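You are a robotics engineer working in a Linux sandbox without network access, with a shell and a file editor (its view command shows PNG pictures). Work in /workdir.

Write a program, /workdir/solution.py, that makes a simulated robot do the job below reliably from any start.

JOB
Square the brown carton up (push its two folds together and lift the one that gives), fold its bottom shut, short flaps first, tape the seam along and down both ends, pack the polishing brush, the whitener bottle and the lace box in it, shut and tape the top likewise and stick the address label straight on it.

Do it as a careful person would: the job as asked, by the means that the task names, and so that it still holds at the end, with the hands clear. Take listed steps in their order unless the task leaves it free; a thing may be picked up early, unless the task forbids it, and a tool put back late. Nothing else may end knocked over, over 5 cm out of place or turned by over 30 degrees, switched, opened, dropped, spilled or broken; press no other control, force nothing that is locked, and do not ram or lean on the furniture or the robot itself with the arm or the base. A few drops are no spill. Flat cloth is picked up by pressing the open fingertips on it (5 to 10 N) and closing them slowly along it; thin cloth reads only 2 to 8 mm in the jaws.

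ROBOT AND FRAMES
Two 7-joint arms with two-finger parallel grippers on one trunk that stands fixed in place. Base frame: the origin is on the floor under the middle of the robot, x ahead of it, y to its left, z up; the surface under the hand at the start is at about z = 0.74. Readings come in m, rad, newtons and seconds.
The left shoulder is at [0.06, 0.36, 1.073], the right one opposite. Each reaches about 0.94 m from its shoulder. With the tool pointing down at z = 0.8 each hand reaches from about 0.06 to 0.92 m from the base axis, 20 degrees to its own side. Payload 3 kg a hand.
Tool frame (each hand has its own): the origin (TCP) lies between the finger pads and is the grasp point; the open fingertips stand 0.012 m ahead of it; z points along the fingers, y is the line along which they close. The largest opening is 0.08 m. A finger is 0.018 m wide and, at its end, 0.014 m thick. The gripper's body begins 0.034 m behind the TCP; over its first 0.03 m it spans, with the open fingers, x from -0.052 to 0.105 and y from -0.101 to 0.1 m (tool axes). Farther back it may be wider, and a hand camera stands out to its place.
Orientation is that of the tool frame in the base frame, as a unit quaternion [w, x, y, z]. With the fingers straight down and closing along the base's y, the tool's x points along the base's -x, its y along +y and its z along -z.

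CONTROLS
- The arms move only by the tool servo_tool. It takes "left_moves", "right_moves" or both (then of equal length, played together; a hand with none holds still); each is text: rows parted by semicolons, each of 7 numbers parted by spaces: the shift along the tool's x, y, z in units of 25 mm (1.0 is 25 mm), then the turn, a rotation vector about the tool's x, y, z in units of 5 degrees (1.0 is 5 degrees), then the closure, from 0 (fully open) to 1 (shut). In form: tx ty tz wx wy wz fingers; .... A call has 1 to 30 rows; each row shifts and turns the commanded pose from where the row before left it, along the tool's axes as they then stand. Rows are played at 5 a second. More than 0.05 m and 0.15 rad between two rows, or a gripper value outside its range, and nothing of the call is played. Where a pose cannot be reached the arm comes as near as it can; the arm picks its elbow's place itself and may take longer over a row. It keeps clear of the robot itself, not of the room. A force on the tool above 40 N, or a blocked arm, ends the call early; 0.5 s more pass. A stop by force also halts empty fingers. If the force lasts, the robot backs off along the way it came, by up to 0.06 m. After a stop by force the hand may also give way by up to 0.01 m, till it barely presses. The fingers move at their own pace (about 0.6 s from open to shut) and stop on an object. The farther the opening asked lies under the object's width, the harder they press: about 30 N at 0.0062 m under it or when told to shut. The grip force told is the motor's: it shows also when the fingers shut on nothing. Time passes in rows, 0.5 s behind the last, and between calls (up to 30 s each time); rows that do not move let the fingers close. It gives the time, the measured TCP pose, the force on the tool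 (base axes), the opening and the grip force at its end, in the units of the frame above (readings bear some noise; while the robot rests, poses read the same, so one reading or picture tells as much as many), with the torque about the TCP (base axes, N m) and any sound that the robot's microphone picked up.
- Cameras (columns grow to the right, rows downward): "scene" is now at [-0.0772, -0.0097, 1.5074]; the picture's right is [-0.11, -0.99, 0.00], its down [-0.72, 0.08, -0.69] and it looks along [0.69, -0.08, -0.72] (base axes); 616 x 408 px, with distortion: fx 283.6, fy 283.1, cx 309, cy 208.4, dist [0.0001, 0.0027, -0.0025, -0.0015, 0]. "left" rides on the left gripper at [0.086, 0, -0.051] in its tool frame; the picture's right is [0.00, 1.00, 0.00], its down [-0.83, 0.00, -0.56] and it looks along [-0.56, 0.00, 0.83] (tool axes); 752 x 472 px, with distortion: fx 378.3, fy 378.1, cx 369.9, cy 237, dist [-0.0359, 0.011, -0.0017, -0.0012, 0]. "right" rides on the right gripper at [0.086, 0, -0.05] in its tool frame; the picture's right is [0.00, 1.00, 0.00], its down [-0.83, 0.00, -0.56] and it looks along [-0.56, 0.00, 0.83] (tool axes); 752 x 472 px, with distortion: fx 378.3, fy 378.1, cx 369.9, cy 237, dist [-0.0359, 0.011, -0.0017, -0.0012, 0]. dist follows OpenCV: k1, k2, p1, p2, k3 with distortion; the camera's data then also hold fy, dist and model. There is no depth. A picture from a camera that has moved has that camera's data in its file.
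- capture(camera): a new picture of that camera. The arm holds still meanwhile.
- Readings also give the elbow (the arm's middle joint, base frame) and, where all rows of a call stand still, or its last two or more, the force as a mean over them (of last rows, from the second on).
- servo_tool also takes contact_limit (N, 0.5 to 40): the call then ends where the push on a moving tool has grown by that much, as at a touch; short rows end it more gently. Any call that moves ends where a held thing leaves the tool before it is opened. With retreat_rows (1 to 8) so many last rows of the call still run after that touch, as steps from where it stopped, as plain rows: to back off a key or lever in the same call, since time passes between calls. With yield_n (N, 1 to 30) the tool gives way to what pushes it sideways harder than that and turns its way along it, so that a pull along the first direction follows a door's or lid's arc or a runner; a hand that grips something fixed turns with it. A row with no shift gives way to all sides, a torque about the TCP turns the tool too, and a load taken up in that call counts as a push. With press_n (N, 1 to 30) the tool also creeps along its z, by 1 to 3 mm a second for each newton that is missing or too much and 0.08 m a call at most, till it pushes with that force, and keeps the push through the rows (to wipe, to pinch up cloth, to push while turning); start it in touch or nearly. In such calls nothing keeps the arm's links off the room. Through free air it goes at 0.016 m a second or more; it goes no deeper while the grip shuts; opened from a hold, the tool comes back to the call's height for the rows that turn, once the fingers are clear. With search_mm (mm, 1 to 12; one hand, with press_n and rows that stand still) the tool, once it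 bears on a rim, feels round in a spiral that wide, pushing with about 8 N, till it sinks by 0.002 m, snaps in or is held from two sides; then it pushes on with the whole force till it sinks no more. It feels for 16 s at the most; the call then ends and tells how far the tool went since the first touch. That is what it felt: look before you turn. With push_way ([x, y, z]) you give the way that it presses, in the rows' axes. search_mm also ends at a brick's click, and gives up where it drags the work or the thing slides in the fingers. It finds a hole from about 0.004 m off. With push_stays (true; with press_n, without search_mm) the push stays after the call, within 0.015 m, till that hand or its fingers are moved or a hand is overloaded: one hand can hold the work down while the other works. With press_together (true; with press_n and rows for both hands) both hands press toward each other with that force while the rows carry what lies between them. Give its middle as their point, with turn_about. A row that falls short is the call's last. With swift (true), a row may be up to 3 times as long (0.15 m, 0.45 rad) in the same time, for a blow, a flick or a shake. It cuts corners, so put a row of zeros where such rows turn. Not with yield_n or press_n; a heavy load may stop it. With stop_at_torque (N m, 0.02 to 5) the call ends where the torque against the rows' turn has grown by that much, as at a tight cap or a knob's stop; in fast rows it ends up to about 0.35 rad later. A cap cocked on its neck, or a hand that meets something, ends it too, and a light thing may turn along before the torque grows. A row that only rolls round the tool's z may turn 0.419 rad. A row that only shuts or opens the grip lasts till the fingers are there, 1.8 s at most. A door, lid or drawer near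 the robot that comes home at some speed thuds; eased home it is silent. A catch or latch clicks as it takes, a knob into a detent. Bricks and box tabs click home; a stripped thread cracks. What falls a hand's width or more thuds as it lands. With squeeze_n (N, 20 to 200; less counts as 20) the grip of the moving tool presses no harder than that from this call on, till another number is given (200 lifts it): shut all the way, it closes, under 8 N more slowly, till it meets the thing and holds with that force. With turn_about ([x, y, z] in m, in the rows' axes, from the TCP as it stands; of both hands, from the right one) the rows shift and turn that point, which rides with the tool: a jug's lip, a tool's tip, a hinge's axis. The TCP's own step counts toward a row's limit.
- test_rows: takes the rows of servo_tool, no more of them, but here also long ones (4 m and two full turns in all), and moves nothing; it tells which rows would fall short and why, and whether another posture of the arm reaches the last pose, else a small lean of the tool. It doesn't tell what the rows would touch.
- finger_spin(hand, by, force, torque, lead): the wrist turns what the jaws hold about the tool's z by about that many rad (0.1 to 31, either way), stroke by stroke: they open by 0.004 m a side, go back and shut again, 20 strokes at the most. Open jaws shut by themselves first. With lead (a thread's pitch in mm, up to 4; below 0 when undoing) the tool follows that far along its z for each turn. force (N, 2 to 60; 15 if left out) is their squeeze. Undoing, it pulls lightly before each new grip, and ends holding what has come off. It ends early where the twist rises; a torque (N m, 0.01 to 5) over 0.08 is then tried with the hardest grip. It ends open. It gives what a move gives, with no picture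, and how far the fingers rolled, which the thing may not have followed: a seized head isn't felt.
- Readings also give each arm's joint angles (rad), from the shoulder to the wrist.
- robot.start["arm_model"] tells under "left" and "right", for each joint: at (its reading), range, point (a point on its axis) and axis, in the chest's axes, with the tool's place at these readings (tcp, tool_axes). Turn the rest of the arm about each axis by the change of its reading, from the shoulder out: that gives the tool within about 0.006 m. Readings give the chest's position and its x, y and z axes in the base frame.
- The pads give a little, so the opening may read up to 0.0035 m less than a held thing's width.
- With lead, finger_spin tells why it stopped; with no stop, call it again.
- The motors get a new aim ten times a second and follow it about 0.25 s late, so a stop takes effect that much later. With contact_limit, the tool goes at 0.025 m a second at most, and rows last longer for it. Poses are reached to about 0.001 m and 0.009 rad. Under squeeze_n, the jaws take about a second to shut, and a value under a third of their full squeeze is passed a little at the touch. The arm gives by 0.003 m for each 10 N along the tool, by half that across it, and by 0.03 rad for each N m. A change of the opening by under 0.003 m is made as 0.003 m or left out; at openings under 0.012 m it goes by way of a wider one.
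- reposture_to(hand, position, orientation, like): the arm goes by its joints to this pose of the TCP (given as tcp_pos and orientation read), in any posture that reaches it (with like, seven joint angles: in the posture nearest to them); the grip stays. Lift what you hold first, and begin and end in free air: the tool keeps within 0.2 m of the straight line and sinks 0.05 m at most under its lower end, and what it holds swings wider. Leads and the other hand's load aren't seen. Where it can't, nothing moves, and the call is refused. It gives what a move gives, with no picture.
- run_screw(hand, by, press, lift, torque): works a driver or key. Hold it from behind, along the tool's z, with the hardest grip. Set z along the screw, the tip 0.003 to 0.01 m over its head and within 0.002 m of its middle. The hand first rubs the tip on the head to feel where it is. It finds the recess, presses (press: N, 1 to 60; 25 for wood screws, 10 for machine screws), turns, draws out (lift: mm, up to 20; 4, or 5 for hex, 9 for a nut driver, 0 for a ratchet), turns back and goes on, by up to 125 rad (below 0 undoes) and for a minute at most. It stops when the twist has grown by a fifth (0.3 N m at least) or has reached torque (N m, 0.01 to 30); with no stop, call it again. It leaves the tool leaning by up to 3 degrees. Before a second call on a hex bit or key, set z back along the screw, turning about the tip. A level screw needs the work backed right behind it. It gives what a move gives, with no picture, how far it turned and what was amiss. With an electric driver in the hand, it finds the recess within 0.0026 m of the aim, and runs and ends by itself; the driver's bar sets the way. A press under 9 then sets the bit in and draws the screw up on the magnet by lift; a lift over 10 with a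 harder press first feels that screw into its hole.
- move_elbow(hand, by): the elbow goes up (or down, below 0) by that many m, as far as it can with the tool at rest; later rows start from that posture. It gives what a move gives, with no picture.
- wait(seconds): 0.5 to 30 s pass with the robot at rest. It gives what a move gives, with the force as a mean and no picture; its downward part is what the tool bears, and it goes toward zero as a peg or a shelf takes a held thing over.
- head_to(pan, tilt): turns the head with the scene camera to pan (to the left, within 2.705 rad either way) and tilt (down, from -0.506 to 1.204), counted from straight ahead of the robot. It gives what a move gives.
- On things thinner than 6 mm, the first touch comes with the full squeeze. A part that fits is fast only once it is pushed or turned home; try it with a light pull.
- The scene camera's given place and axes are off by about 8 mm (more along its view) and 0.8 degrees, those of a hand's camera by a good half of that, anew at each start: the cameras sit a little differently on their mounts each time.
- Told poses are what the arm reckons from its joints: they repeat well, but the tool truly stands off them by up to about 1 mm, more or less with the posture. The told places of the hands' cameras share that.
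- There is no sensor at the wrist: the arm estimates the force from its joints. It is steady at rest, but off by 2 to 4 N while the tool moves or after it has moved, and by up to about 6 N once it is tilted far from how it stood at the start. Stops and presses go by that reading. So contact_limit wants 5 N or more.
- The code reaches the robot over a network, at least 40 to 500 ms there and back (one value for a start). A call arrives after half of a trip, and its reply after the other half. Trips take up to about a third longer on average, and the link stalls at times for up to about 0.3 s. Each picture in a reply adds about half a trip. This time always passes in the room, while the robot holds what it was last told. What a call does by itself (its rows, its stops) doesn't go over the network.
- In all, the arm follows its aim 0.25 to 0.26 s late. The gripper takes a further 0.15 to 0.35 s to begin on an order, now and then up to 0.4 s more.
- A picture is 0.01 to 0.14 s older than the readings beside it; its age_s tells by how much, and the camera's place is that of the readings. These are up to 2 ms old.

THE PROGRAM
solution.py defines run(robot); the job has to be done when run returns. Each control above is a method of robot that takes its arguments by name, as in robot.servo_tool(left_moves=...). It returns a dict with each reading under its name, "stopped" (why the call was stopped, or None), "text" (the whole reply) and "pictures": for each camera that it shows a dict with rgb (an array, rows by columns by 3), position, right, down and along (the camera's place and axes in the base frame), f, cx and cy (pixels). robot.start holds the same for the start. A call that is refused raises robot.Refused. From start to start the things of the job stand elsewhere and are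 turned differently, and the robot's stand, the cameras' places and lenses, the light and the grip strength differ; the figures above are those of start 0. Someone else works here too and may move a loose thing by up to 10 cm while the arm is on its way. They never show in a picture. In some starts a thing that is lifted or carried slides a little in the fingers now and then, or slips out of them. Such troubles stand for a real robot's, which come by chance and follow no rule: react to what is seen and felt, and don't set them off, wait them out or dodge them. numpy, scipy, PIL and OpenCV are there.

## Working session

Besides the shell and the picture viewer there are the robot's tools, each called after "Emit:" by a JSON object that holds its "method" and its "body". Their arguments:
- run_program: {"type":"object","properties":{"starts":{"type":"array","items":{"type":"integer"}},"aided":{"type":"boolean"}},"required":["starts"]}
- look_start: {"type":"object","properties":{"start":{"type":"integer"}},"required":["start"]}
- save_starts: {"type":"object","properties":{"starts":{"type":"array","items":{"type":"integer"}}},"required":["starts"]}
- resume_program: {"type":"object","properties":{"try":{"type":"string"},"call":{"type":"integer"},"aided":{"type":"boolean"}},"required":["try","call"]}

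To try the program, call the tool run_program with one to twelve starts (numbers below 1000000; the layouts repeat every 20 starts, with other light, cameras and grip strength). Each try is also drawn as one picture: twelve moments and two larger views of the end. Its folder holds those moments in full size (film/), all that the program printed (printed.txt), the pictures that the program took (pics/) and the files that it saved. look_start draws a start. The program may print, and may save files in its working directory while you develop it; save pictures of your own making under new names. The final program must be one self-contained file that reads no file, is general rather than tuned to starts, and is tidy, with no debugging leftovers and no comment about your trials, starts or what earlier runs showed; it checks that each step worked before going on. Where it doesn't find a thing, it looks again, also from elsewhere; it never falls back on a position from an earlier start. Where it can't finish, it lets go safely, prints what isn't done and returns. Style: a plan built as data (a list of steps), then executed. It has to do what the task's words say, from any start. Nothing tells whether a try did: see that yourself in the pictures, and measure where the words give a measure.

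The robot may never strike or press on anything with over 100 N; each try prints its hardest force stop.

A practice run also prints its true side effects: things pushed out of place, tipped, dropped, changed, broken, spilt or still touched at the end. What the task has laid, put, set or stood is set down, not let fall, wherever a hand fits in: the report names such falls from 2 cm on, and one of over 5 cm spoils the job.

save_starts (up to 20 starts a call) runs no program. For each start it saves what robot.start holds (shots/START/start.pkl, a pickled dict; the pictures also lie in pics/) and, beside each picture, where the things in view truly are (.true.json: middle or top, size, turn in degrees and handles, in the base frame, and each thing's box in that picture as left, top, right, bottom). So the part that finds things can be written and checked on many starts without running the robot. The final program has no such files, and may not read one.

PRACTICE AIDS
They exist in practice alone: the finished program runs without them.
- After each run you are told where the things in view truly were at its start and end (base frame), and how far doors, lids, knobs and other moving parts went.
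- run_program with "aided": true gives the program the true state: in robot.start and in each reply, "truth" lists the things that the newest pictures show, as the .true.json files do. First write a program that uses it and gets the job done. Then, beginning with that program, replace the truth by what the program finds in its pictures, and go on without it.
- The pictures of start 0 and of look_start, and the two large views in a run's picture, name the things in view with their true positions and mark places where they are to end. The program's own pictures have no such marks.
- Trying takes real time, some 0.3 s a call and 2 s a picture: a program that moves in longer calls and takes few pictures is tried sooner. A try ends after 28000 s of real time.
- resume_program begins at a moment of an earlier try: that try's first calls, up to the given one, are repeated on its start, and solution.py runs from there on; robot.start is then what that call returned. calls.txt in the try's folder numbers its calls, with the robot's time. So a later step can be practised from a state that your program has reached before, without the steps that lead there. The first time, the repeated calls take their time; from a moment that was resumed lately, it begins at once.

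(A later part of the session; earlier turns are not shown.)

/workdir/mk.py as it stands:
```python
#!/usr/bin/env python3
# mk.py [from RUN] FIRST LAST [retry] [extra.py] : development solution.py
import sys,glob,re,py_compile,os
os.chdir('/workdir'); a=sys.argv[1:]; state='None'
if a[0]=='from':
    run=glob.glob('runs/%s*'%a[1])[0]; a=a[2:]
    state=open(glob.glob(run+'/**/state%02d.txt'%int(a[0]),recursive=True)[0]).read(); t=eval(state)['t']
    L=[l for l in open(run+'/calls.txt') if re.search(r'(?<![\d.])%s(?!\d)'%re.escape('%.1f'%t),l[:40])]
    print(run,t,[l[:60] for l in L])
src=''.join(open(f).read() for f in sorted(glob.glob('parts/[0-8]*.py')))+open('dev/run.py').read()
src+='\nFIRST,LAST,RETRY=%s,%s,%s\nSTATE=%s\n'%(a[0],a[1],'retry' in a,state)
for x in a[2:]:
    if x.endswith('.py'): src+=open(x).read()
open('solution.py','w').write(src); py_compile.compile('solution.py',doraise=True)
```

```bash
cd /workdir; cat parts/60_bench.py parts/70_steps.py parts/71_handle.py parts/76_pack.py
```

```text
# ---------------------------------------------------------------- what is known of the workplace

def blocks_of(name, pose):
    """Blocks that cover a thing where it stands."""
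    def block(x, y, yaw, length, width, height):
        return upright_block(posed(vec(x, y, 0), pose), pose[2] + yaw, length, width, TABLE, TABLE + height)

    if name == GUN:
        return ([block(0.036, 0.011, yaw, 0.104, 0.06, 0.058) for yaw in (0, 60, 120)]
                + [block(-0.088, -0.017, 0, 0.135, 0.035, 0.048), block(0.115, -0.03, -30, 0.09, 0.04, 0.058)])
    if name == LEAFLET:
        axes = turn(Z, pose[2]) @ turn(Y, 19)
        return [Block(posed(TABLE * Z, pose) + axes @ vec(0.074, 0, 0.15), axes, vec(0.08, 0.215, 0.16))]
    return [block(*{BOX: (0, 0, 0, 0.085, 0.048, 0.03), BRUSH: (0, 0, 0, 0.12, 0.042, 0.038),
                    BOTTLE: (0, 0, 0, 0.04, 0.04, 0.071), FALLEN: (0, 0, 0, 0.071, 0.042, 0.042),
                    LABEL: (0.014, 0, 0, 0.142, 0.12, 0.076), ON_EDGE: (0, 0, 0, 0.31, 0.062, 0.112)}[name])]


def looking_ways(target, gap):
    """The hand's camera circles over a point."""
    ways = []
    for first in range(0, 360, 45):
        poses = []
        for azimuth in range(first, first + 151, 30):
            R = tool_axes(leaning(heading(azimuth), -17), heading(azimuth))
            poses.append(placed(target - 0.34 * leaning(heading(azimuth), 17), R, CAMERA, gap))
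        ways.append(Way(poses))
    return ways


def for_both(ways, *arguments):
    return {hand: ways(*arguments, hand) for hand in HANDS}


class Bench:
    """The robot's knowledge of the table and what is on it, and the means to keep that up to date."""

    def __init__(self, robot):
        self.robot = robot
        self.hands = Hands(robot)
        self.planner = self.hands.planner
        self.mounts = {camera: np.zeros(6) for camera in ("scene", *HANDS)}
        self.table, self.fixed, self.leaflets = None, [], {}
        self.carton, self.maybe = None, []
        self.things, self.held, self.rated = {}, {}, {}
        self.lost, self.homes, self.found_again = {}, {}, {}
        self.tape_misses = 0

    @property
    def edge(self):
        return self.table.centre[0] - self.table.half[0]

    def blocks(self, *without):
        """Everything that is not to be touched."""
        return self.fixed + [block for name, pose in self.things.items() if name not in without
                             for block in blocks_of(name, pose)]

    def everything(self):
        return self.blocks() + ([self.carton.block()] if self.carton else [])

    # looking

    def view(self, camera="scene"):
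        return View(self.robot.capture(camera=camera)["pictures"][camera], self.mounts[camera], self.hands.all_balls())

    def free(self, view):
        """Where a picture shows the table's top, hidden neither by the arms nor by the carton."""
        floor = view.on_level(view.rays, TABLE)
        free = (view.arm_depth > 2) & (np.abs(floor - self.table.centre)[..., :2] < self.table.half[:2] - 0.004).all(2)
        if self.carton and self.carton.shear > 10:
            free &= ~grown(shape_of(view, view.project(self.carton.panels())), 2)
        return free

    def kind(self, name):
        return self.found_again.get(name, KINDS[name])

    def sight(self, view, name, near=None, seen=0.7, kind=None):
        """The best sighting of a thing, or None. The fallen bottle's ends are told apart by its cap."""
        for s in sightings(view, kind or self.kind(name), self.free(view)):
            apart = clearance(vec(*s.pose[:2], TABLE + 0.02)[None], 0.0, self.blocks(name)) > 0
            if s.match > 0.66 and s.seen > seen and apart and (near is None or math.dist(s.pose[:2], near[:2]) < 0.16):
                for pose in (s.pose, s.pose + 180 * Z):
                    if name != FALLEN or teal(*view.sample(view.colour, view.project(posed(FALLEN_CAP[None], pose)))[0]):
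                        return s._replace(pose=pose)
        return None

    def note_room(self, view):
        """Walls behind and to the right of the table, cupboards behind the robot, and the leaflets."""
        self.table = table_top(view)
        right = self.table.centre[1] - self.table.half[1]
        self.fixed = [upright_block((self.edge + 1.2, 0), 0, 1, 4, 0, 2.5),
                      upright_block((0.5, right - 0.52), 0, 4, 1, 0, 2.5),
                      upright_block((self.edge - 0.96, right - 0.05), 0, 1, 1, 0, 2.5)]
        for s in sightings(view, KINDS[LEAFLET], self.free(view)):
            if s.match > 0.73 and s.seen > 0.15 and s.pose[0] > self.edge + 0.3 and abs(s.pose[2]) < 40:
                self.leaflets[bool(s.pose[1] > 0.15)] = s.pose
        self.fixed += [block for pose in self.leaflets.values() for block in blocks_of(LEAFLET, pose)]

    def aim_head(self, pan=0.0, tilt=0.0):
        self.hands.now = self.robot.head_to(pan=math.atan2(-0.1, self.edge + 0.3) + pan,
                                            tilt=math.atan2(0.7, self.edge + 0.28) + tilt)

    def review(self, view):
        """Notes the new places of things that the picture no longer shows at their old ones, and names them."""
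        moved = []
        for name, pose in self.things.items():
            s = self.sight(view, name, pose, seen=0.6)
            if s and math.dist(s.pose[:2], pose[:2]) > 0.012:
                if s.match > agreement(view, self.kind(name), pose, s.patch, self.free(view))[0] + 0.1:
                    self.things[name] = s.pose
                    moved.append(name)
        return moved

    def look_down(self, target, slant):
        """A hand camera's view from above a point, or None."""
        rated = self.choose_either(gazing_ways(target, slant), bulk=[self.carton.block()])
        return rated[1] and self.view(*self.take_up(rated))

    def fit_carton(self, view, guesses, reach):
        fits = [refine_carton(view, guess) for guess in search_carton(view, guesses, reach)]
        return max(fits, key=lambda fit: fit[1], default=(None, 0))

    def expect(self, likeliest, *others):
        """Notes the states that the next move may leave the carton in."""
        self.maybe = [likeliest, self.carton, *others]
        self.carton = likeliest

    def locate(self):
        """Clears the view and finds the carton and the loose things anew."""
        self.hands.park(self.everything())
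        view = self.view()
        carton, score = self.fit_carton(view, self.maybe, 0.035)
        if score < 0.8:
            turned = [c._replace(yaw=c.yaw + yaw) for c in self.maybe for yaw in range(-24, 25, 6)]
            carton, score = max((carton, score), self.fit_carton(view, turned, 0.12), key=lambda fit: fit[1])
        if score < 0.65:
            raise Trouble("the carton is not to be made out")
        self.carton, self.maybe = carton, [carton]
        self.review(view)
        return carton

    def recheck(self):
        """Makes sure that nothing was moved while the arms were on their way."""
        view = self.view()
        shifts = np.array([(x, y, 0) for x in np.arange(-0.11, 0.111, 0.005) for y in np.arange(-0.11, 0.111, 0.005)])
        scores = carton_scores(view, self.carton, shifts)
        here = scores[np.linalg.norm(shifts, axis=1) < 0.008].max()
        moved = self.review(view) + ["carton"] * bool(scores.max() > max(here + 0.1, 0.6))
        if moved:
            raise Trouble("moved meanwhile: " + ", ".join(moved))

    # reaching

    def choose(self, ways, bulk=(), without=(), each=12, close=(), load=None):
        """The merit and the best choice for each hand that has ways; another hand is taken as parked."""
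        rated = {}
        for h in ways:
            rated[h] = self.planner.rate(h, ways[h], self.blocks(*without), bulk, load or self.hands.load[h], each, close)
            if not rated[h]:
                return 0, None
        if len(rated) == 2:
            return self.planner.pair(rated["left"], rated["right"])
        merit, choice = beside(rated[h], *self.hands.parked_balls(OTHER[h]))
        return merit, choice and {h: choice}

    def choose_either(self, ways, **options):
        return max((self.choose({h: ways}, **options) for h in HANDS), key=lambda rated: rated[0])

    def pickings(self, name, hand, carton, moved=0 * X):
        """The good choices with which a hand can pick a thing up beside the carton, the best first."""
        key = (name, hand, repr(self.things), repr(moved))
        if key not in self.rated:
            ways = fetching_ways(self.things[name] + moved, GRIPS[name])
            choices = self.planner.rate(hand, ways, self.blocks(name), each=THOROUGH)
            self.rated[key] = varied([choice for choice in choices if choice.merit > 0.4], 40)
        block = carton.block()
        return [choice for choice in self.rated[key] if clearance(*choice.balls, [block]).min() > 0.008]

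    def take_up(self, rated, busy=None):
        """Brings the hands to the beginnings of their chosen ways. Gives the ways' poses."""
        if not rated[1]:
            raise Trouble("the arms cannot reach there")
        self.hands.take_up(rated[1], self.everything(), busy)
        return {h: choice.way.poses for h, choice in rated[1].items()}

    def begin(self, rated):
        """Takes up the chosen ways, sets the fingers and looks once more."""
        tracks = self.take_up(rated)
        self.hands.play(tracks, 0, 1, hold=2)
        self.recheck()
        return tracks

# ---------------------------------------------------------------- the steps

def find_things(bench):
    """Finds the loose things with the head's camera, turning the head where one is missing."""
    seen = {}
    for pan, tilt in ((0, 0), (0.3, 0), (-0.3, 0), (0, 0.25), (0, -0.25)):
        bench.aim_head(pan, tilt)
        view = bench.view()
        if not seen:
            bench.note_room(view)
        for name in (*GOODS, LABEL, GUN):
            if not seen.get(name):
                seen[name] = bench.sight(view, name, seen=0.5)
        if all(seen.values()):
            if pan or tilt:
                bench.aim_head()
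            bench.things = {name: s.pose for name, s in seen.items()}
            return seen
    raise Trouble("not found: " + ", ".join(name for name in seen if not seen[name]))


def survey(bench):
    """Finds everything, and sets the three cameras right against each other on the loose things."""
    hands = bench.hands
    bench.note_room(View(bench.robot.start["pictures"]["scene"], bench.mounts["scene"], hands.all_balls()))
    hands.park(bench.blocks())
    seen = {name: [s] for name, s in find_things(bench).items()}
    for hand, names in (("left", (*GOODS, LABEL)), ("right", (GUN,))):
        places = np.array([bench.things[name][:2] for name in names])
        target = vec(*(places.min(0) + places.max(0)) / 2, TABLE + 0.04)
        poses = bench.take_up(bench.choose({hand: looking_ways(target, OPEN)}))[hand]
        for part in (poses[:1], poses[1:4], poses[4:]):
            hands.move(hand, *part, swing=0.145, hold=1)
            view = bench.view(hand)
            for name in names:
                seen[name] += filter(None, [bench.sight(view, name, bench.things[name])])
    hands.park(bench.blocks())
    view = bench.view()
    for name, first in list(bench.things.items()):
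        again = bench.sight(view, name, first, seen=0.5)
        if len(seen[name]) < 3 or not again or math.dist(again.pose[:2], first[:2]) > 0.008:
            del seen[name]
            continue
        seen[name] = [s._replace(pose=vec(*s.pose[:2], first[2] + wrap(s.pose[2] - first[2], SYMMETRY[name])))
                      for s in seen[name] + [again]]
    if GUN not in seen or len(seen) < 3:
        raise Trouble("too few things were seen from all sides")
    poses = calibrate(seen, bench.mounts)
    bench.things = {name: poses[name] if name in poses else getattr(bench.sight(view, name, seen=0.5), "pose", pose)
                    for name, pose in bench.things.items()}
    bench.note_room(view)
    bench.fixed.append(other_work(view, bench.edge, max(pose[1] for pose in bench.things.values())))
    between_y = (bench.things[LABEL][1] + bench.things[GUN][1]) / 2
    guesses = [Carton(LYING, bench.edge + 0.2, between_y, yaw, 2) for yaw in range(-135, -44, 3)]
    bench.carton, score = bench.fit_carton(view, guesses, 0.16)
    if score < 0.7:
        raise Trouble("the flat carton is not to be seen")
    bench.maybe = [bench.carton]


def take(bench, hand, name, pickings, squeeze):
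    """Picks a thing up from the table, after a last look at it from above."""
    hands, pose = bench.hands, bench.things[name]
    merit, choice = beside(pickings, *hands.parked_balls(OTHER[hand]))
    bench.begin((merit, choice and {hand: choice}))
    seen = bench.sight(bench.view(hand), name, pose, seen=0.15)
    if seen:
        change = vec(*(seen.pose - pose)[:2], wrap(seen.pose[2] - pose[2], SYMMETRY[name]))
        if np.linalg.norm(change[:2]) > 0.008 or abs(change[2]) > 8:
            bench.things[name] = seen.pose
            raise Trouble(f"the {name} has been moved")
        pose = pose + change * (seen.seen > 0.85)
    elif name not in bench.found_again:
        bench.lost[name] = bench.things.pop(name)
        raise Trouble(f"the {name} is not under the hand")
    grip = choice.way.note
    hold = fetching_ways(pose, [grip])[0].poses[1]
    hands.move(hand, shifted(hold, 0.055 * Z), step=0.015)
    if hands.move(hand, hold, step=0.005, hold=1, contact_limit=10):
        raise Trouble(f"the {hand} hand met something above the {name}")
    hands.grip({hand: 0}, hold=6, squeeze_n=squeeze)
    if not (grip.width - 0.005 if bench.kind(name) is KINDS[name] else 0.025) < hands.gap(hand) < grip.width + 0.005:
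        raise Trouble(f"the {hand} hand missed the {name}")
    del bench.things[name]
    bench.held[hand], hands.load[hand] = (name, grip, pose), load_of(name, grip)
    hands.shift(hand, 0.11 * Z, step=0.015)


def is_free(bench, name, spot, margin=0.0):
    covered = np.concatenate([points_of(block) for block in blocks_of(name, spot)])
    return spot[0] > bench.edge + 0.04 and clearance(covered, margin, [bench.carton.block(), *bench.blocks(name)]) > 0


def setting_plan(bench, hand, name, grip, pose, wanted):
    """The choice and the spot for setting a thing down: the wanted one, where it was taken from, or near there."""
    for spot in (wanted, pose, *(pose + far * heading(way) for far in (0.03, 0.06) for way in range(0, 360, 60))):
        if spot is pose or is_free(bench, name, spot):
            ways = [way for yaw in (FULL_TURN if name == BOTTLE else (0,)) for way in fetching_ways(spot + yaw * Z, [grip])]
            rated = bench.choose({hand: ways}, [bench.carton.block()], each=THOROUGH, load=NO_LOAD)
            if rated[1]:
                return rated, spot
    return (0, None), None


def put_back(bench, hand, aside=None):
    """Sets what a hand holds down where it belongs, or aside from where it was taken."""
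    hands = bench.hands
    name, grip, pose = bench.held[hand]
    rated, spot = setting_plan(bench, hand, name, grip, pose, bench.homes.get(name, pose) if aside is None else pose + aside)
    hover, hold = bench.take_up(rated)[hand]
    hands.alight({hand: hold._replace(gap=0)})
    hands.grip({hand: hold.gap})
    del bench.held[hand]
    bench.things[name], hands.load[hand] = spot, NO_LOAD
    hands.move(hand, hover, step=0.025)


def lift_aside(bench, hand, name, pickings, by):
    take(bench, hand, name, pickings, GENTLE)
    put_back(bench, hand, by)


def slide_aside(bench, rated):
    hands = bench.hands
    (hand, poses), = bench.begin(rated).items()
    height = hands.feel_down(hand, poses[1], 0.022, 0.01) - 0.003
    hands.move(hand, *(shifted(pose, height * Z) for pose in poses[1:3]), step=0.003, hold=1)
    hands.move(hand, poses[3])
    bench.locate()


def way_aside(bench, name, carton, suits):
    """The move that shifts one of the goods by the shortest way that suits, or None. What no hand can lift is slid."""
    pose, bulk = bench.things[name], [carton.block()]
    block, = blocks_of(name, pose)
    others = bench.blocks(name) + bulk
    needed = min(0.008, clearance(points_of(block), 0.0, others) - 0.001)

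    def shifts(ways, stations):
        for far, way in itertools.product((0.03, 0.045, 0.06, 0.08, 0.11), ways):
            by = far * heading(pose[2] + way)
            swept = np.concatenate([points_of(block) + k * by for k in stations])
            if clearance(swept, 0.0, others) > needed and pose[0] + by[0] > bench.edge + 0.045 and suits(by):
                yield by

    for hand in HANDS:
        for by in shifts(FULL_TURN, (1,)) if bench.pickings(name, hand, carton) else ():
            grips = [choice.way.note for choice in bench.pickings(name, hand, carton, by)]
            pickings = [c for c in bench.pickings(name, hand, carton) if any(c.way.note is grip for grip in grips)]
            if pickings:
                return partial(lift_aside, bench, hand, name, pickings, by)
    for by in shifts(SLIDES[name], (0.3, 0.6, 1)):
        rated = bench.choose_either(sliding_ways(block.centre + block.half * Z, by), bulk=bulk, without=[name])
        if rated[0] > 0.3:
            return partial(slide_aside, bench, rated)
    return None


def give_way(bench):
    """Moves the nearest of the goods that can be moved away from the carton. Tells whether there was one."""
    def room(name, by=0 * X):
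        return bench.carton.room(blocks_of(name, bench.things[name] + by))

    for name in sorted(set(GOODS) & set(bench.things), key=room):
        move = room(name) < 0.12 and way_aside(bench, name, bench.carton, lambda by: room(name, by) > room(name) + 0.05)
        if move:
            move()
            return True
    return False


def lies_inside(bench, name):
    """Whether the carton's floor, seen from above, shows the bottle's cap or is covered enough for a thing to be in."""
    view = name in GOODS and bench.carton.stance == UPRIGHT and bench.look_down(bench.carton.middle, 0)
    if not view:
        return False
    floor = view.colour[shape_of(view, [view.project(bench.carton.ring(0, 0.015 - HEIGHT))])]
    light, red, blue = (floor - np.median(floor, 0)).T
    covered = np.mean((light < -0.85) | (np.abs(red) > 0.1) | (blue > 0.15))
    return {BOX: covered > 0.05, BRUSH: covered > 0.185, BOTTLE: teal(light, red, blue).mean() > 0.002}[name]


def find_again(bench, name):
    """A hand looks where the head sees something like a lost thing, in the carton, where it was lost, and all round."""
    stances = next((pair for pair in UPSET.items() if name in pair), [name])
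    looks = [(own, kinds[own]) for own in stances for kinds in (KINDS, ON_ITS_SIDE) if own in kinds]

    def best_in(view, seen):
        found = [(s.match + 0.12 * (own == FALLEN), own, kind, s.pose) for own, kind in looks
                 for s in [view and bench.sight(view, own, seen=seen, kind=kind)] if s and s.match > 0.82]
        return max(found, key=lambda one: one[0])[1:] if found else None

    hint = best_in(bench.view(), 0.3)
    if not hint and lies_inside(bench, name):
        print(f"The {name} has fallen into the carton.")
        del bench.lost[name]
        return
    targets = [bench.lost[name], *(bench.carton.middle + 0.2 * heading(way) for way in range(0, 360, 60))]
    for _ in range(12):
        if not hint and not targets:
            return
        target = hint[2] if hint else targets.pop(0)
        hint = best_in(bench.look_down(target, 18 * (name in ON_ITS_SIDE)), 0.7)
        if hint and math.dist(hint[2][:2], target[:2]) < 0.06:
            own, kind, pose = hint
            bench.found_again[own], bench.things[own] = kind, pose
            del bench.lost[name]
            return


def need(name, bench):
    if name in bench.lost or UPSET.get(name) in {**bench.lost, **bench.things}:
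        raise Trouble(f"the {name} is not to be found")


def shift_gun(bench, name, rated, by=0 * X):
    """Grips the fallen tape gun, moves it without lifting it, lets go and looks where it has come to lie."""
    hands, tracks = bench.hands, bench.begin(rated)
    bench.lost[GUN] = bench.things.pop(name) + by
    if hands.play(tracks, 1, 2, step=0.005, contact_limit=10):
        raise Trouble("a hand came down on the tape gun")
    hands.play(tracks, 2, 3, hold=5, squeeze_n=FIRM)
    hands.play(tracks, 3, 5, step=0.01, swing=0.08)
    hands.play(tracks, 5, 6, hold=4)
    hands.play(tracks, 6, step=0.008)
    find_again(bench, GUN)


def lay_gun_flat(bench):
    shift_gun(bench, ON_EDGE, bench.choose_either(tipping_ways(bench.things[ON_EDGE]), bulk=[bench.carton.block()],
                                                  without=[ON_EDGE], each=THOROUGH))


def tow_gun(bench):
    """Draws a fallen tape gun towards where it belongs if more grips will reach it there."""
    def handy(by):
        return len({id(choice.way.note) for choice in bench.pickings(GUN, "right", bench.carton, by)})

    pose = bench.things[GUN]
    for share, spin in itertools.product((1, 0.6, 0.3), (1, 0.4)) if GUN in bench.homes else ():
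        by = share * vec(*(bench.homes[GUN] - pose)[:2], spin * wrap(bench.homes[GUN][2] - pose[2]))
        if handy(by) > handy(0 * X) and all(is_free(bench, GUN, pose + k * by) for k in (0.25, 0.5, 0.75, 1)):
            rated = bench.choose_either(towing_ways(pose, by), bulk=[bench.carton.block()], without=[GUN], each=THOROUGH)
            if rated[1]:
                return shift_gun(bench, GUN, rated, by)


def stand_bottle_up(bench):
    """Takes the fallen bottle by its cap and sets it down with the hand tipped. Where need be, first lays it handier."""
    def pickings(hand, grip, by=0 * X):
        return [choice for choice in bench.pickings(FALLEN, hand, bench.carton, by) if choice.way.note is grip]

    pose = bench.things[FALLEN]
    by_cap, by_body = (list(itertools.product(HANDS, grips)) for grips in (GRIPS[FALLEN][:2], GRIPS[FALLEN][2:]))
    for hand, grip in by_cap:
        if pickings(hand, grip):
            take(bench, hand, FALLEN, pickings(hand, grip), GENTLE)
            bench.held[hand] = BOTTLE, stood_up(grip), pose
            return put_back(bench, hand)
    for far, way, yaw in itertools.product((0.02, 0.07, 0.13), range(0, 360, 60), range(0, 360, 45)):
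        by = far * heading(way) + yaw * Z
        if is_free(bench, FALLEN, pose + by, 0.01) and any(pickings(hand, grip, by) for hand, grip in by_cap):
            for hand, grip in by_body:
                if pickings(hand, grip) and pickings(hand, grip, by):
                    return lift_aside(bench, hand, FALLEN, pickings(hand, grip), by)
    raise Trouble("the fallen bottle is out of reach")


def way_to_free(bench, name, hand, carton):
    """The move after which a hand can pick up a thing that is hemmed in, or None."""
    return way_aside(bench, name, carton, lambda by: all(bench.pickings(name, hand, carton, by - short * unit(by))
                                                         for short in (0, 0.014)))


def stowing_plan(bench, carton, name, each):
    """The merit and the choice of the hand that is best placed to put a thing in. Later things are likely to come free."""
    plans, pose, block = [(0, None)], bench.things[name], carton.block()
    later = any(other in bench.things for other in GOODS[:GOODS.index(name)])
    for hand in HANDS:
        merit, choices = bench.choose({hand: stowing_ways(carton, name)}, each=each, close=[lowered(block, 0.008)])
        if merit and not bench.pickings(name, hand, carton):
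            slid = pose + 0.06 * heading(bearing(carton.middle - pose))
            merit = min(merit, 0.91, bench.choose({hand: fetching_ways(slid, GRIPS[name])}, without=bench.things, each=6)[0])
            merit = merit if merit and (later or way_to_free(bench, name, hand, carton)) else 0
        plans.append((merit, choices))
    return max(plans, key=lambda plan: plan[0])


def packing_merit(bench, carton, to_beat, each):
    merit = max(shutting_merit(bench, carton, to_beat, each), 0.9 * MAKESHIFT)
    for name in GOODS:
        if merit > to_beat and name in bench.things:
            merit = min(merit, stowing_plan(bench, carton, name, each // 2)[0])
    return merit


def pack(name, bench):
    hands = bench.hands
    if name not in bench.things:
        return
    choices = stowing_plan(bench, bench.carton, name, THOROUGH)[1]
    if not choices:
        raise Trouble(f"no hand can bring the {name} into the carton")
    hand, = choices
    for _ in range(3):
        move = not bench.pickings(name, hand, bench.carton) and way_to_free(bench, name, hand, bench.carton)
        if move:
            move()
    take(bench, hand, name, bench.pickings(name, hand, bench.carton), GENTLE)
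    tracks = bench.begin((1, choices))
    hands.play(tracks, 1, 5, step=0.008, swing=0.05)
    hands.play(tracks, 5, -3, step=0.003, swing=0.03, contact_limit=12)
    hands.play(tracks, -3, -2, step=0.0015, hold=1, contact_limit=8)
    if hands.gap(hand) < 0.02 or hands.pose(hand).p[2] > tracks[hand][-3].p[2] + 0.012:
        raise Trouble(f"the {name} did not reach the carton's floor")
    hands.grip({hand: tracks[hand][-1].gap}, squeeze_n=FIRM)
    del bench.held[hand]
    hands.load[hand] = NO_LOAD
    hands.play(tracks, -2, step=0.012)
    bench.locate()
```

```bash
cd /workdir && ./mk.py 0 13 retry
```

```text
(no output)
```

Emit:
{"method": "run_program", "body": {"starts": [139,140,141,142,143,145,146,149,151,153,154,159], "aided": true}}

```text
start 139: the program ran to its end; ended at 3301 s after 1198 calls; force stops 0; side effects: none; picture: runs/089_start139/film.png
truly, at the start (base frame, m): brown carton middle [0.699, -0.255, 0.742], turned -109.0 degrees; polishing brush middle [0.588, 0.001, 0.759], turned 156.0 degrees; brown carton inside top [0.657, -0.24, 0.828], turned -109.0 degrees; whitener bottle middle [0.693, 0.112, 0.775], turned 93.0 degrees; lace box middle [0.569, 0.181, 0.755], turned -29.0 degrees; address label middle [0.814, 0.037, 0.815], turned -63.0 degrees; brown carton front bottom flap middle [0.61, -0.225, 0.742], turned to 0.0 degrees (shut 90.0, open 0.0); brown carton back bottom flap middle [0.556, -0.386, 0.752], turned to 0.0 degrees (shut 90.0, open 0.0); brown carton left bottom flap middle [0.625, -0.193, 0.749], turned to 0.0 degrees (shut 90.0, open 0.0); steel rod middle [0.705, 0.302, 0.762], turned 0.0 degrees; brown carton right bottom flap middle [0.548, -0.42, 0.745], turned to -0.0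 degrees (shut 90.0, open 0.0); steel rod middle [0.705, 0.336, 0.762], turned 0.0 degrees; label feeder middle [0.837, 0.049, 0.777], turned -63.0 degrees; steel rod middle [0.705, 0.37, 0.762], turned 0.0 degrees; brown carton back wall middle [0.645, -0.416, 0.752], turned to 178.0 degrees (shut 90.0, open 0.0); brown carton left wall middle [0.71, -0.221, 0.749], turned to 2.0 degrees (shut 90.0, open 0.0)
truly, at the end (base frame, m): brown carton middle [0.596, -0.159, 0.792], turned 13.0 degrees; address label middle [0.613, -0.202, 0.845], turned 104.0 degrees
truly, parts that move: brown carton front bottom flap turns from 90 (shut) to 0 (open) degrees: 0 at the start, 0 to 90.4 on the way, 90 at the end; brown carton back bottom flap turns from 90 (shut) to 0 (open) degrees: 0 at the start, -6.3 to 90.4 on the way, 90.3 at the end; brown carton left bottom flap turns from 90 (shut) to 0 (open) degrees: 0 at the start, -0.3 to 156.6 on the way, 91.6 at the end; brown carton right bottom flap turns from 90 (shut) to 0 (open) degrees: -0 at the start, -0.2 to 154.3 on the way, 89.7 at the end; brown carton back wall turns from 90 (shut) to 0 (open) degrees: 178 at the start, 46.5 to 178 on the way, 91.5 at the end; brown carton left wall turns from 90 (shut) to 0 (open) degrees: 2 at the start, 2 to 133.5 on the way, 88.5 at the end; brown carton left top flap turns from 90 (shut) to 0 (open) degrees: 0 at the start, -1.3 to 155.5 on the way, 96.8 at the end; brown carton back top flap turns from 90 (shut) to 0 (open) degrees: 0 at the start, -1.6 to 90.6 on the way, 90.4 at the end
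FAILED 3 tape_seam t=592 Trouble('the tape gun cannot be led over the carton') ['tape_seam:2306']
Trouble while trying to tape the bottom: the tape gun cannot be led over the carton
FAILED 3 make_room t=782 Trouble('there is no place to work on the carton') ['make_room:2265']
Trouble while trying to tape the bottom: there is no place to work on the carton
FAILED 3 make_room t=1065 Trouble('there is no place to work on the carton') ['make_room:2265']
Trouble while trying to tape the bottom: there is no place to work on the carton
FAILED 3 tape_seam t=1354 Trouble('the arms found no free way') ['tape_seam:2322', 'press_down:2272', 'take_up:1663', 'take_up:611', 'fail:440']
Trouble while trying to tape the bottom: the arms found no free way
FAILED 3 make_room t=1652 Trouble('there is no place to work on the carton') ['make_room:2265']
Trouble while trying to tape the bottom: there is no place to work on the carton
FAILED 3 make_room t=1718 Trouble('there is no place to work on the carton') ['make_room:2265']
Trouble while trying to tape the bottom: there is no place to work on the carton
FAILED 3 make_room t=1932 Trouble('there is no place to work on the carton') ['make_room:2265']
Trouble while trying to tape the bottom: there is no place to work on the carton
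FAILED 6 pack t=2526 Trouble('the right hand missed the polishing brush') ['pack:2431', 'take:1755']
Trouble while trying to pack the polishing brush: the right hand missed the polishing brush
FAILED 8 fold_short_flaps t=2749 Trouble('the short flaps do not stay down') ['fold_short_flaps:2175']
Trouble while trying to fold the top shut: the short flaps do not stay down
FAILED 8 fold_short_flaps t=2793 Trouble('the short flaps do not stay down') ['fold_short_flaps:2175']
Trouble while trying to fold the top shut: the short flaps do not stay down
FAILED 8 fold_short_flaps t=2837 Trouble('the short flaps do not stay down') ['fold_short_flaps:2175']
Trouble while trying to fold the top shut: the short flaps do not stay down
FAILED 8 fold_short_flaps t=2881 Trouble('the short flaps do not stay down') ['fold_short_flaps:2175']
Trouble while trying to fold the top shut: the short flaps do not stay down
ALL DONE upright 0.6200 -0.2428 yaw -166.2 sh 90.1 fl [90. 90. 90. 90.] | [0.596, -0.159, 0.792] 13.0/90

start 140: the program ran to its end; ended at 1194 s after 543 calls; force stops 0; side effects: none; picture: runs/089_start140/film.png
truly, at the start (base frame, m): brown carton middle [0.524, -0.224, 0.742], turned -93.0 degrees; polishing brush middle [0.652, 0.187, 0.759], turned 19.0 degrees; brown carton inside top [0.48, -0.221, 0.828], turned -93.0 degrees; whitener bottle middle [0.524, -0.025, 0.775], turned 173.0 degrees; lace box middle [0.528, 0.1, 0.755], turned 117.0 degrees; address label middle [0.703, 0.03, 0.815], turned -77.0 degrees; label feeder middle [0.728, 0.036, 0.777], turned -77.0 degrees; brown carton back top flap middle [0.608, -0.399, 0.752], turned to 0.0 degrees (shut 90.0, open 0.0); brown carton back wall middle [0.514, -0.393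, 0.752], turned to 178.0 degrees (shut 90.0, open 0.0); steel rod middle [0.605, 0.302, 0.762], turned 0.0 degrees; brown carton front top flap middle [0.618, -0.229, 0.742], turned to 0.0 degrees (shut 90.0, open 0.0); brown carton left top flap middle [0.616, -0.194, 0.749], turned to 0.0 degrees (shut 90.0, open 0.0); steel rod middle [0.605, 0.336, 0.762], turned 0.0 degrees; brown carton left wall middle [0.526, -0.189, 0.749], turned to 2.0 degrees (shut 90.0, open 0.0); brown carton back bottom flap middle [0.421, -0.388, 0.752], turned to 0.0 degrees (shut 90.0, open 0.0); leaflet middle [0.901, -0.293, 0.873], turned -94.0 degrees
truly, at the end (base frame, m): brown carton middle [0.453, -0.133, 0.792], turned 35.0 degrees; address label middle [0.482, -0.168, 0.845], turned 123.0 degrees
truly, parts that move: brown carton back top flap turns from 90 (shut) to 0 (open) degrees: 0 at the start, -1.5 to 90.5 on the way, 90.4 at the end; brown carton back wall turns from 90 (shut) to 0 (open) degrees: 178 at the start, 45.6 to 178 on the way, 91 at the end; brown carton front top flap turns from 90 (shut) to 0 (open) degrees: 0 at the start, -0.9 to 90.5 on the way, 90.5 at the end; brown carton left top flap turns from 90 (shut) to 0 (open) degrees: 0 at the start, -1.2 to 155.8 on the way, 94.8 at the end; brown carton left wall turns from 90 (shut) to 0 (open) degrees: 2 at the start, 2 to 134.4 on the way, 89 at the end; brown carton back bottom flap turns from 90 (shut) to 0 (open) degrees: 0 at the start, -6.1 to 90.4 on the way, 90.3 at the end; brown carton left bottom flap turns from 90 (shut) to 0 (open) degrees: 0 at the start, -0.5 to 154 on the way, 89.7 at the end; brown carton right top flap turns from 90 (shut) to 0 (open) degrees: -0 at the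 start, -1.1 to 153.4 on the way, 92.9 at the end
FAILED 7 pack t=718 Trouble('stopped in row 7 (right hand): the held thing left the tool; the commanded pose is now the measured one') ['pack:2431', 'take:1758', 'shift:458', 'move:455', 'follow:432']
Trouble while trying to pack the whitener bottle: stopped in row 7 (right hand): the held thing left the tool; the commanded pose is now the measured one
The whitener bottle has slipped out of the right hand.
ALL DONE upright 0.5023 -0.2044 yaw -144.9 sh 90.1 fl [90. 90. 90. 90.] | [0.453, -0.133, 0.792] 35.0/90

start 141: the program ran to its end; ended at 1315 s after 552 calls; force stops 0; side effects: none; picture: runs/089_start141/film.png
truly, at the start (base frame, m): brown carton middle [0.48, -0.065, 0.742], turned -90.0 degrees; polishing brush middle [0.415, 0.125, 0.759], turned 0.0 degrees; brown carton inside top [0.435, -0.065, 0.828], turned -90.0 degrees; whitener bottle middle [0.387, 0.207, 0.775], turned 10.0 degrees; lace box middle [0.353, 0.321, 0.755], turned 67.0 degrees; address label middle [0.59, 0.18, 0.815], turned -90.0 degrees; brown carton front top flap middle [0.574, -0.065, 0.742], turned to 0.0 degrees (shut 90.0, open 0.0); label feeder middle [0.616, 0.18, 0.777], turned -90.0 degrees; brown carton back top flap middle [0.574, -0.235, 0.752], turned to 0.0 degrees (shut 90.0, open 0.0); brown carton left top flap middle [0.57, -0.03, 0.749], turned to 0.0 degrees (shut 90.0, open 0.0); steel rod middle [0.505, 0.452, 0.762], turned 0.0 degrees; brown carton back wall middle [0.48, -0.235, 0.752], turned to 178.0 degrees (shut 90.0, open 0.0); brown carton left wall middle [0.48, -0.03, 0.749], turned to 2.0 degrees (shut 90.0, open 0.0); steel rod middle [0.505, 0.486, 0.762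], turned 0.0 degrees; brown carton front bottom flap middle [0.386, -0.065, 0.742], turned to 0.0 degrees (shut 90.0, open 0.0); brown carton left bottom flap middle [0.39, -0.03, 0.749], turned to 0.0 degrees (shut 90.0, open 0.0)
truly, at the end (base frame, m): brown carton middle [0.442, -0.136, 0.792], turned 40.0 degrees; polishing brush middle [0.482, -0.228, 0.765], turned -52.0 degrees; whitener bottle middle [0.537, -0.225, 0.781], turned 163.0 degrees; lace box middle [0.493, -0.163, 0.761], turned -50.0 degrees; address label middle [0.471, -0.174, 0.845], turned -50.0 degrees
truly, parts that move: brown carton front top flap turns from 90 (shut) to 0 (open) degrees: 0 at the start, -1 to 90.4 on the way, 90.3 at the end; brown carton back top flap turns from 90 (shut) to 0 (open) degrees: 0 at the start, -1.5 to 90.4 on the way, 90.3 at the end; brown carton left top flap turns from 90 (shut) to 0 (open) degrees: 0 at the start, -1.3 to 154.6 on the way, 93.6 at the end; brown carton back wall turns from 90 (shut) to 0 (open) degrees: 178 at the start, 45.5 to 178 on the way, 87.9 at the end; brown carton left wall turns from 90 (shut) to 0 (open) degrees: 2 at the start, 2 to 134.5 on the way, 92.1 at the end; brown carton front bottom flap turns from 90 (shut) to 0 (open) degrees: 0 at the start, 0 to 90.4 on the way, 90.2 at the end; brown carton left bottom flap turns from 90 (shut) to 0 (open) degrees: 0 at the start, -0.3 to 156.4 on the way, 89.7 at the end; brown carton back bottom flap turns from 90 (shut) to 0 (open) degrees: 0 at the start, -5.3 to 90.4 on the way, 90 at the end
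FAILED 5 pack t=647 Trouble('the left hand missed the lace box') ['pack:2431', 'take:1755']
Trouble while trying to pack the lace box: the left hand missed the lace box
ALL DONE upright 0.4954 -0.2043 yaw -139.5 sh 89.9 fl [90. 90. 90. 90.] | [0.442, -0.136, 0.792] 40.0/90

start 142: the program ran to its end; ended at 1226 s after 594 calls; force stops 0; side effects: none; picture: runs/089_start142/film.png
truly, at the start (base frame, m): brown carton middle [0.549, -0.132, 0.742], turned -101.0 degrees; polishing brush middle [0.326, -0.078, 0.759], turned 30.0 degrees; brown carton inside top [0.505, -0.124, 0.828], turned -101.0 degrees; whitener bottle middle [0.342, 0.037, 0.775], turned -2.0 degrees; lace box middle [0.434, 0.14, 0.755], turned 85.0 degrees; address label middle [0.561, 0.125, 0.815], turned -64.0 degrees; brown carton back wall middle [0.517, -0.299, 0.752], turned to 178.0 degrees (shut 90.0, open 0.0); brown carton back bottom flap middle [0.425, -0.282, 0.752], turned to 0.0 degrees (shut 90.0, open 0.0); brown carton back top flap middle [0.61, -0.317, 0.752], turned to 0.0 degrees (shut 90.0, open 0.0); brown carton front bottom flap middle [0.456, -0.115, 0.742], turned to 0.0 degrees (shut 90.0, open 0.0); label feeder middle [0.585, 0.137, 0.777], turned -64.0 degrees; brown carton left wall middle [0.555, -0.098, 0.749], turned to 2.0 degrees (shut 90.0, open 0.0); brown carton left bottom flap middle [0.467, -0.081, 0.749], turned to 0.0 degrees (shut 90.0, open 0.0); brown carton front top flap middle [0.641, -0.15, 0.742], turned to 0.0 degrees (shut 90.0, open 0.0); leaflet middle [0.783, -0.251, 0.873], turned -96.0 degrees; brown carton left top flap middle [0.644, -0.114, 0.749], turned to 0.0 degrees (shut 90.0, open 0.0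)
truly, at the end (base frame, m): brown carton middle [0.373, -0.192, 0.792], turned 50.0 degrees; address label middle [0.406, -0.225, 0.845], turned -39.0 degrees; brown carton left top flap middle [0.39, -0.305, 0.836], turned to 94.8 degrees (shut 90.0, open 0.0)
truly, parts that move: brown carton back wall turns from 90 (shut) to 0 (open) degrees: 178 at the start, 45 to 178 on the way, 92.3 at the end; brown carton back bottom flap turns from 90 (shut) to 0 (open) degrees: 0 at the start, -4.9 to 90.4 on the way, 90 at the end; brown carton back top flap turns from 90 (shut) to 0 (open) degrees: 0 at the start, -1.4 to 90.3 on the way, 90.3 at the end; brown carton front bottom flap turns from 90 (shut) to 0 (open) degrees: 0 at the start, 0 to 90.4 on the way, 90.3 at the end; brown carton left wall turns from 90 (shut) to 0 (open) degrees: 2 at the start, 2 to 135 on the way, 87.7 at the end; brown carton left bottom flap turns from 90 (shut) to 0 (open) degrees: 0 at the start, -0.5 to 156.1 on the way, 89.9 at the end; brown carton front top flap turns from 90 (shut) to 0 (open) degrees: 0 at the start, -1 to 90.4 on the way, 90.4 at the end; brown carton left top flap turns from 90 (shut) to 0 (open) degrees: 0 at the start, -1.3 to 155.7 on the way, 94.8 at the end
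FAILED 3 tape_seam t=308 Trouble('stopped in row 6 (right hand): the held thing left the tool; the commanded pose is now the measured one') ['tape_seam:2309', 'take:1758', 'shift:458', 'move:455', 'follow:432']
Trouble while trying to tape the bottom: stopped in row 6 (right hand): the held thing left the tool; the commanded pose is now the measured one
The tape gun has slipped out of the right hand.
FAILED 9 tape_seam t=925 Trouble('stopped in row 5 (right hand): the held thing left the tool; the commanded pose is now the measured one') ['tape_seam:2309', 'take:1758', 'shift:458', 'move:455', 'follow:432']
Trouble while trying to tape the top: stopped in row 5 (right hand): the held thing left the tool; the commanded pose is now the measured one
The tape gun has slipped out of the right hand.
ALL DONE upright 0.4402 -0.2455 yaw -129.6 sh 90.1 fl [90. 90. 90. 90.] | [0.373, -0.192, 0.792] 50.0/90 LTF=95

start 143: the program ran to its end; ended at 1358 s after 574 calls; force stops 0; side effects: none; picture: runs/089_start143/film.png
truly, at the start (base frame, m): brown carton middle [0.44, -0.304, 0.742], turned -91.0 degrees; polishing brush middle [0.362, 0.127, 0.759], turned 160.0 degrees; brown carton inside top [0.396, -0.303, 0.828], turned -91.0 degrees; whitener bottle middle [0.35, -0.082, 0.775], turned 90.0 degrees; lace box middle [0.352, 0.016, 0.755], turned -100.0 degrees; address label middle [0.58, -0.045, 0.815], turned -74.0 degrees; brown carton back top flap middle [0.531, -0.475, 0.752], turned to 0.0 degrees (shut 90.0, open 0.0); brown carton back wall middle [0.438, -0.473, 0.752], turned to 178.0 degrees (shut 90.0, open 0.0); label feeder middle [0.605, -0.038, 0.777], turned -74.0 degrees; brown carton back bottom flap middle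 [0.344, -0.472, 0.752], turned to 0.0 degrees (shut 90.0, open 0.0); red tape gun middle [0.473, -0.654, 0.769], turned -8.0 degrees; brown carton front top flap middle [0.534, -0.305, 0.742], turned to 0.0 degrees (shut 90.0, open 0.0); leaflet middle [0.773, -0.467, 0.873], turned -87.0 degrees; brown carton left top flap middle [0.531, -0.27, 0.749], turned to 0.0 degrees (shut 90.0, open 0.0); brown carton left wall middle [0.441, -0.269, 0.749], turned to 2.0 degrees (shut 90.0, open 0.0); brown carton front bottom flap middle [0.347, -0.302, 0.742], turned to 0.0 degrees (shut 90.0, open 0.0)
truly, at the end (base frame, m): brown carton middle [0.392, -0.211, 0.792], turned 31.0 degrees; whitener bottle middle [0.48, -0.318, 0.781], turned -125.0 degrees; address label middle [0.418, -0.25, 0.845], turned -59.0 degrees; brown carton left top flap middle [0.371, -0.323, 0.837], turned to 93.5 degrees (shut 90.0, open 0.0); brown carton back top flap middle [0.465, -0.319, 0.843], turned to 90.3 degrees (shut 90.0, open 0.0)
truly, parts that move: brown carton back top flap turns from 90 (shut) to 0 (open) degrees: 0 at the start, -1.5 to 90.4 on the way, 90.3 at the end; brown carton back wall turns from 90 (shut) to 0 (open) degrees: 178 at the start, 45.6 to 178 on the way, 92.3 at the end; brown carton back bottom flap turns from 90 (shut) to 0 (open) degrees: 0 at the start, -6.3 to 90.3 on the way, 90 at the end; brown carton front top flap turns from 90 (shut) to 0 (open) degrees: 0 at the start, -0.6 to 90.4 on the way, 90.3 at the end; brown carton left top flap turns from 90 (shut) to 0 (open) degrees: 0 at the start, -1.3 to 154.3 on the way, 93.5 at the end; brown carton left wall turns from 90 (shut) to 0 (open) degrees: 2 at the start, 2 to 134.4 on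 the way, 87.7 at the end; brown carton front bottom flap turns from 90 (shut) to 0 (open) degrees: 0 at the start, 0 to 90.5 on the way, 90.2 at the end; brown carton left bottom flap turns from 90 (shut) to 0 (open) degrees: 0 at the start, -0.2 to 161.4 on the way, 89.9 at the end
ALL DONE upright 0.4392 -0.2851 yaw -148.7 sh 90.1 fl [90. 90. 90. 90.] | [0.392, -0.211, 0.792] 31.0/90 LTF=94 BTF=90

start 145: the program ran to its end; ended at 1210 s after 561 calls; force stops 0; side effects: none; picture: runs/089_start145/film.png
truly, at the start (base frame, m): brown carton middle [0.514, -0.248, 0.742], turned -89.0 degrees; polishing brush middle [0.385, -0.021, 0.759], turned -164.0 degrees; brown carton inside top [0.469, -0.249, 0.828], turned -89.0 degrees; whitener bottle middle [0.37, 0.09, 0.775], turned -24.0 degrees; lace box middle [0.462, 0.131, 0.755], turned 178.0 degrees; address label middle [0.523, -0.015, 0.815], turned -87.0 degrees; label feeder middle [0.549, -0.013, 0.777], turned -87.0 degrees; steel rod middle [0.505, 0.302, 0.762], turned 0.0 degrees; steel rod middle [0.505, 0.336, 0.762], turned 0.0 degrees; brown carton back wall middle [0.517, -0.418, 0.752], turned to 178.0 degrees (shut 90.0, open 0.0); steel rod middle [0.505, 0.37, 0.762], turned 0.0 degrees; brown carton back bottom flap middle [0.423, -0.42, 0.752], turned to 0.0 degrees (shut 90.0, open 0.0); brown carton back top flap middle [0.61, -0.416, 0.752], turned to 0.0 degrees (shut 90.0, open 0.0); steel rod middle [0.505, 0.404, 0.762], turned 0.0 degrees; brown carton left top flap middle [0.603, -0.212, 0.749], turned to 0.0 degrees (shut 90.0, open 0.0); red tape gun middle [0.577, -0.651, 0.769], turned 8.0 degrees
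truly, at the end (base frame, m): brown carton middle [0.385, -0.173, 0.792], turned 39.0 degrees; whitener bottle middle [0.485, -0.265, 0.779], turned 99.0 degrees; address label middle [0.41, -0.213, 0.845], turned -51.0 degrees; brown carton left top flap middle [0.379, -0.287, 0.836], turned to 93.7 degrees (shut 90.0, open 0.0)
truly, parts that move: brown carton back wall turns from 90 (shut) to 0 (open) degrees: 178 at the start, 45.9 to 178 on the way, 92.2 at the end; brown carton back bottom flap turns from 90 (shut) to 0 (open) degrees: 0 at the start, -5.6 to 90.4 on the way, 90 at the end; brown carton back top flap turns from 90 (shut) to 0 (open) degrees: 0 at the start, -1.5 to 90.4 on the way, 90.3 at the end; brown carton left top flap turns from 90 (shut) to 0 (open) degrees: 0 at the start, -1.3 to 154.7 on the way, 93.7 at the end; brown carton left wall turns from 90 (shut) to 0 (open) degrees: 2 at the start, 2 to 134.1 on the way, 87.8 at the end; brown carton left bottom flap turns from 90 (shut) to 0 (open) degrees: 0 at the start, 0 to 152.4 on the way, 89.9 at the end; brown carton front bottom flap turns from 90 (shut) to 0 (open) degrees: 0 at the start, 0 to 90.4 on the way, 90.2 at the end; brown carton front top flap turns from 90 (shut) to 0 (open) degrees: 0 at the start, -1.2 to 90.4 on the way, 90.4 at the end
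ALL DONE upright 0.4402 -0.2393 yaw -140.6 sh 90.1 fl [90. 90. 90. 90.] | [0.385, -0.173, 0.792] 39.0/90 LTF=94

start 146: the program ran to its end; ended at 1079 s after 515 calls; force stops 0; side effects: none; picture: runs/089_start146/film.png
truly, at the start (base frame, m): brown carton middle [0.619, -0.207, 0.742], turned -111.0 degrees; polishing brush middle [0.603, 0.045, 0.759], turned 20.0 degrees; brown carton inside top [0.577, -0.191, 0.828], turned -111.0 degrees; whitener bottle middle [0.611, 0.179, 0.775], turned 97.0 degrees; lace box middle [0.469, 0.136, 0.755], turned 49.0 degrees; address label middle [0.722, 0.01, 0.815], turned -95.0 degrees; steel rod middle [0.605, 0.302, 0.762], turned 0.0 degrees; steel rod middle [0.605, 0.336, 0.762], turned 0.0 degrees; brown carton back bottom flap middle [0.471, -0.332, 0.752], turned to 0.0 degrees (shut 90.0, open 0.0); brown carton back wall middle [0.559, -0.365, 0.752], turned to 178.0 degrees (shut 90.0, open 0.0); steel rod middle [0.605, 0.37, 0.762], turned 0.0 degrees; label feeder middle [0.748, 0.007, 0.777], turned -95.0 degrees; steel rod middle [0.605, 0.404, 0.762], turned 0.0 degrees; brown carton back top flap middle [0.647, -0.399, 0.752], turned to 0.0 degrees (shut 90.0, open 0.0); brown carton front bottom flap middle [0.531, -0.173, 0.742], turned to 0.0 degrees (shut 90.0, open 0.0); rod rest middle [0.605, 0.42, 0.751], turned -90.0 degrees
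truly, at the end (base frame, m): brown carton middle [0.498, -0.123, 0.792], turned 29.0 degrees; address label middle [0.522, -0.162, 0.845], turned 119.0 degrees
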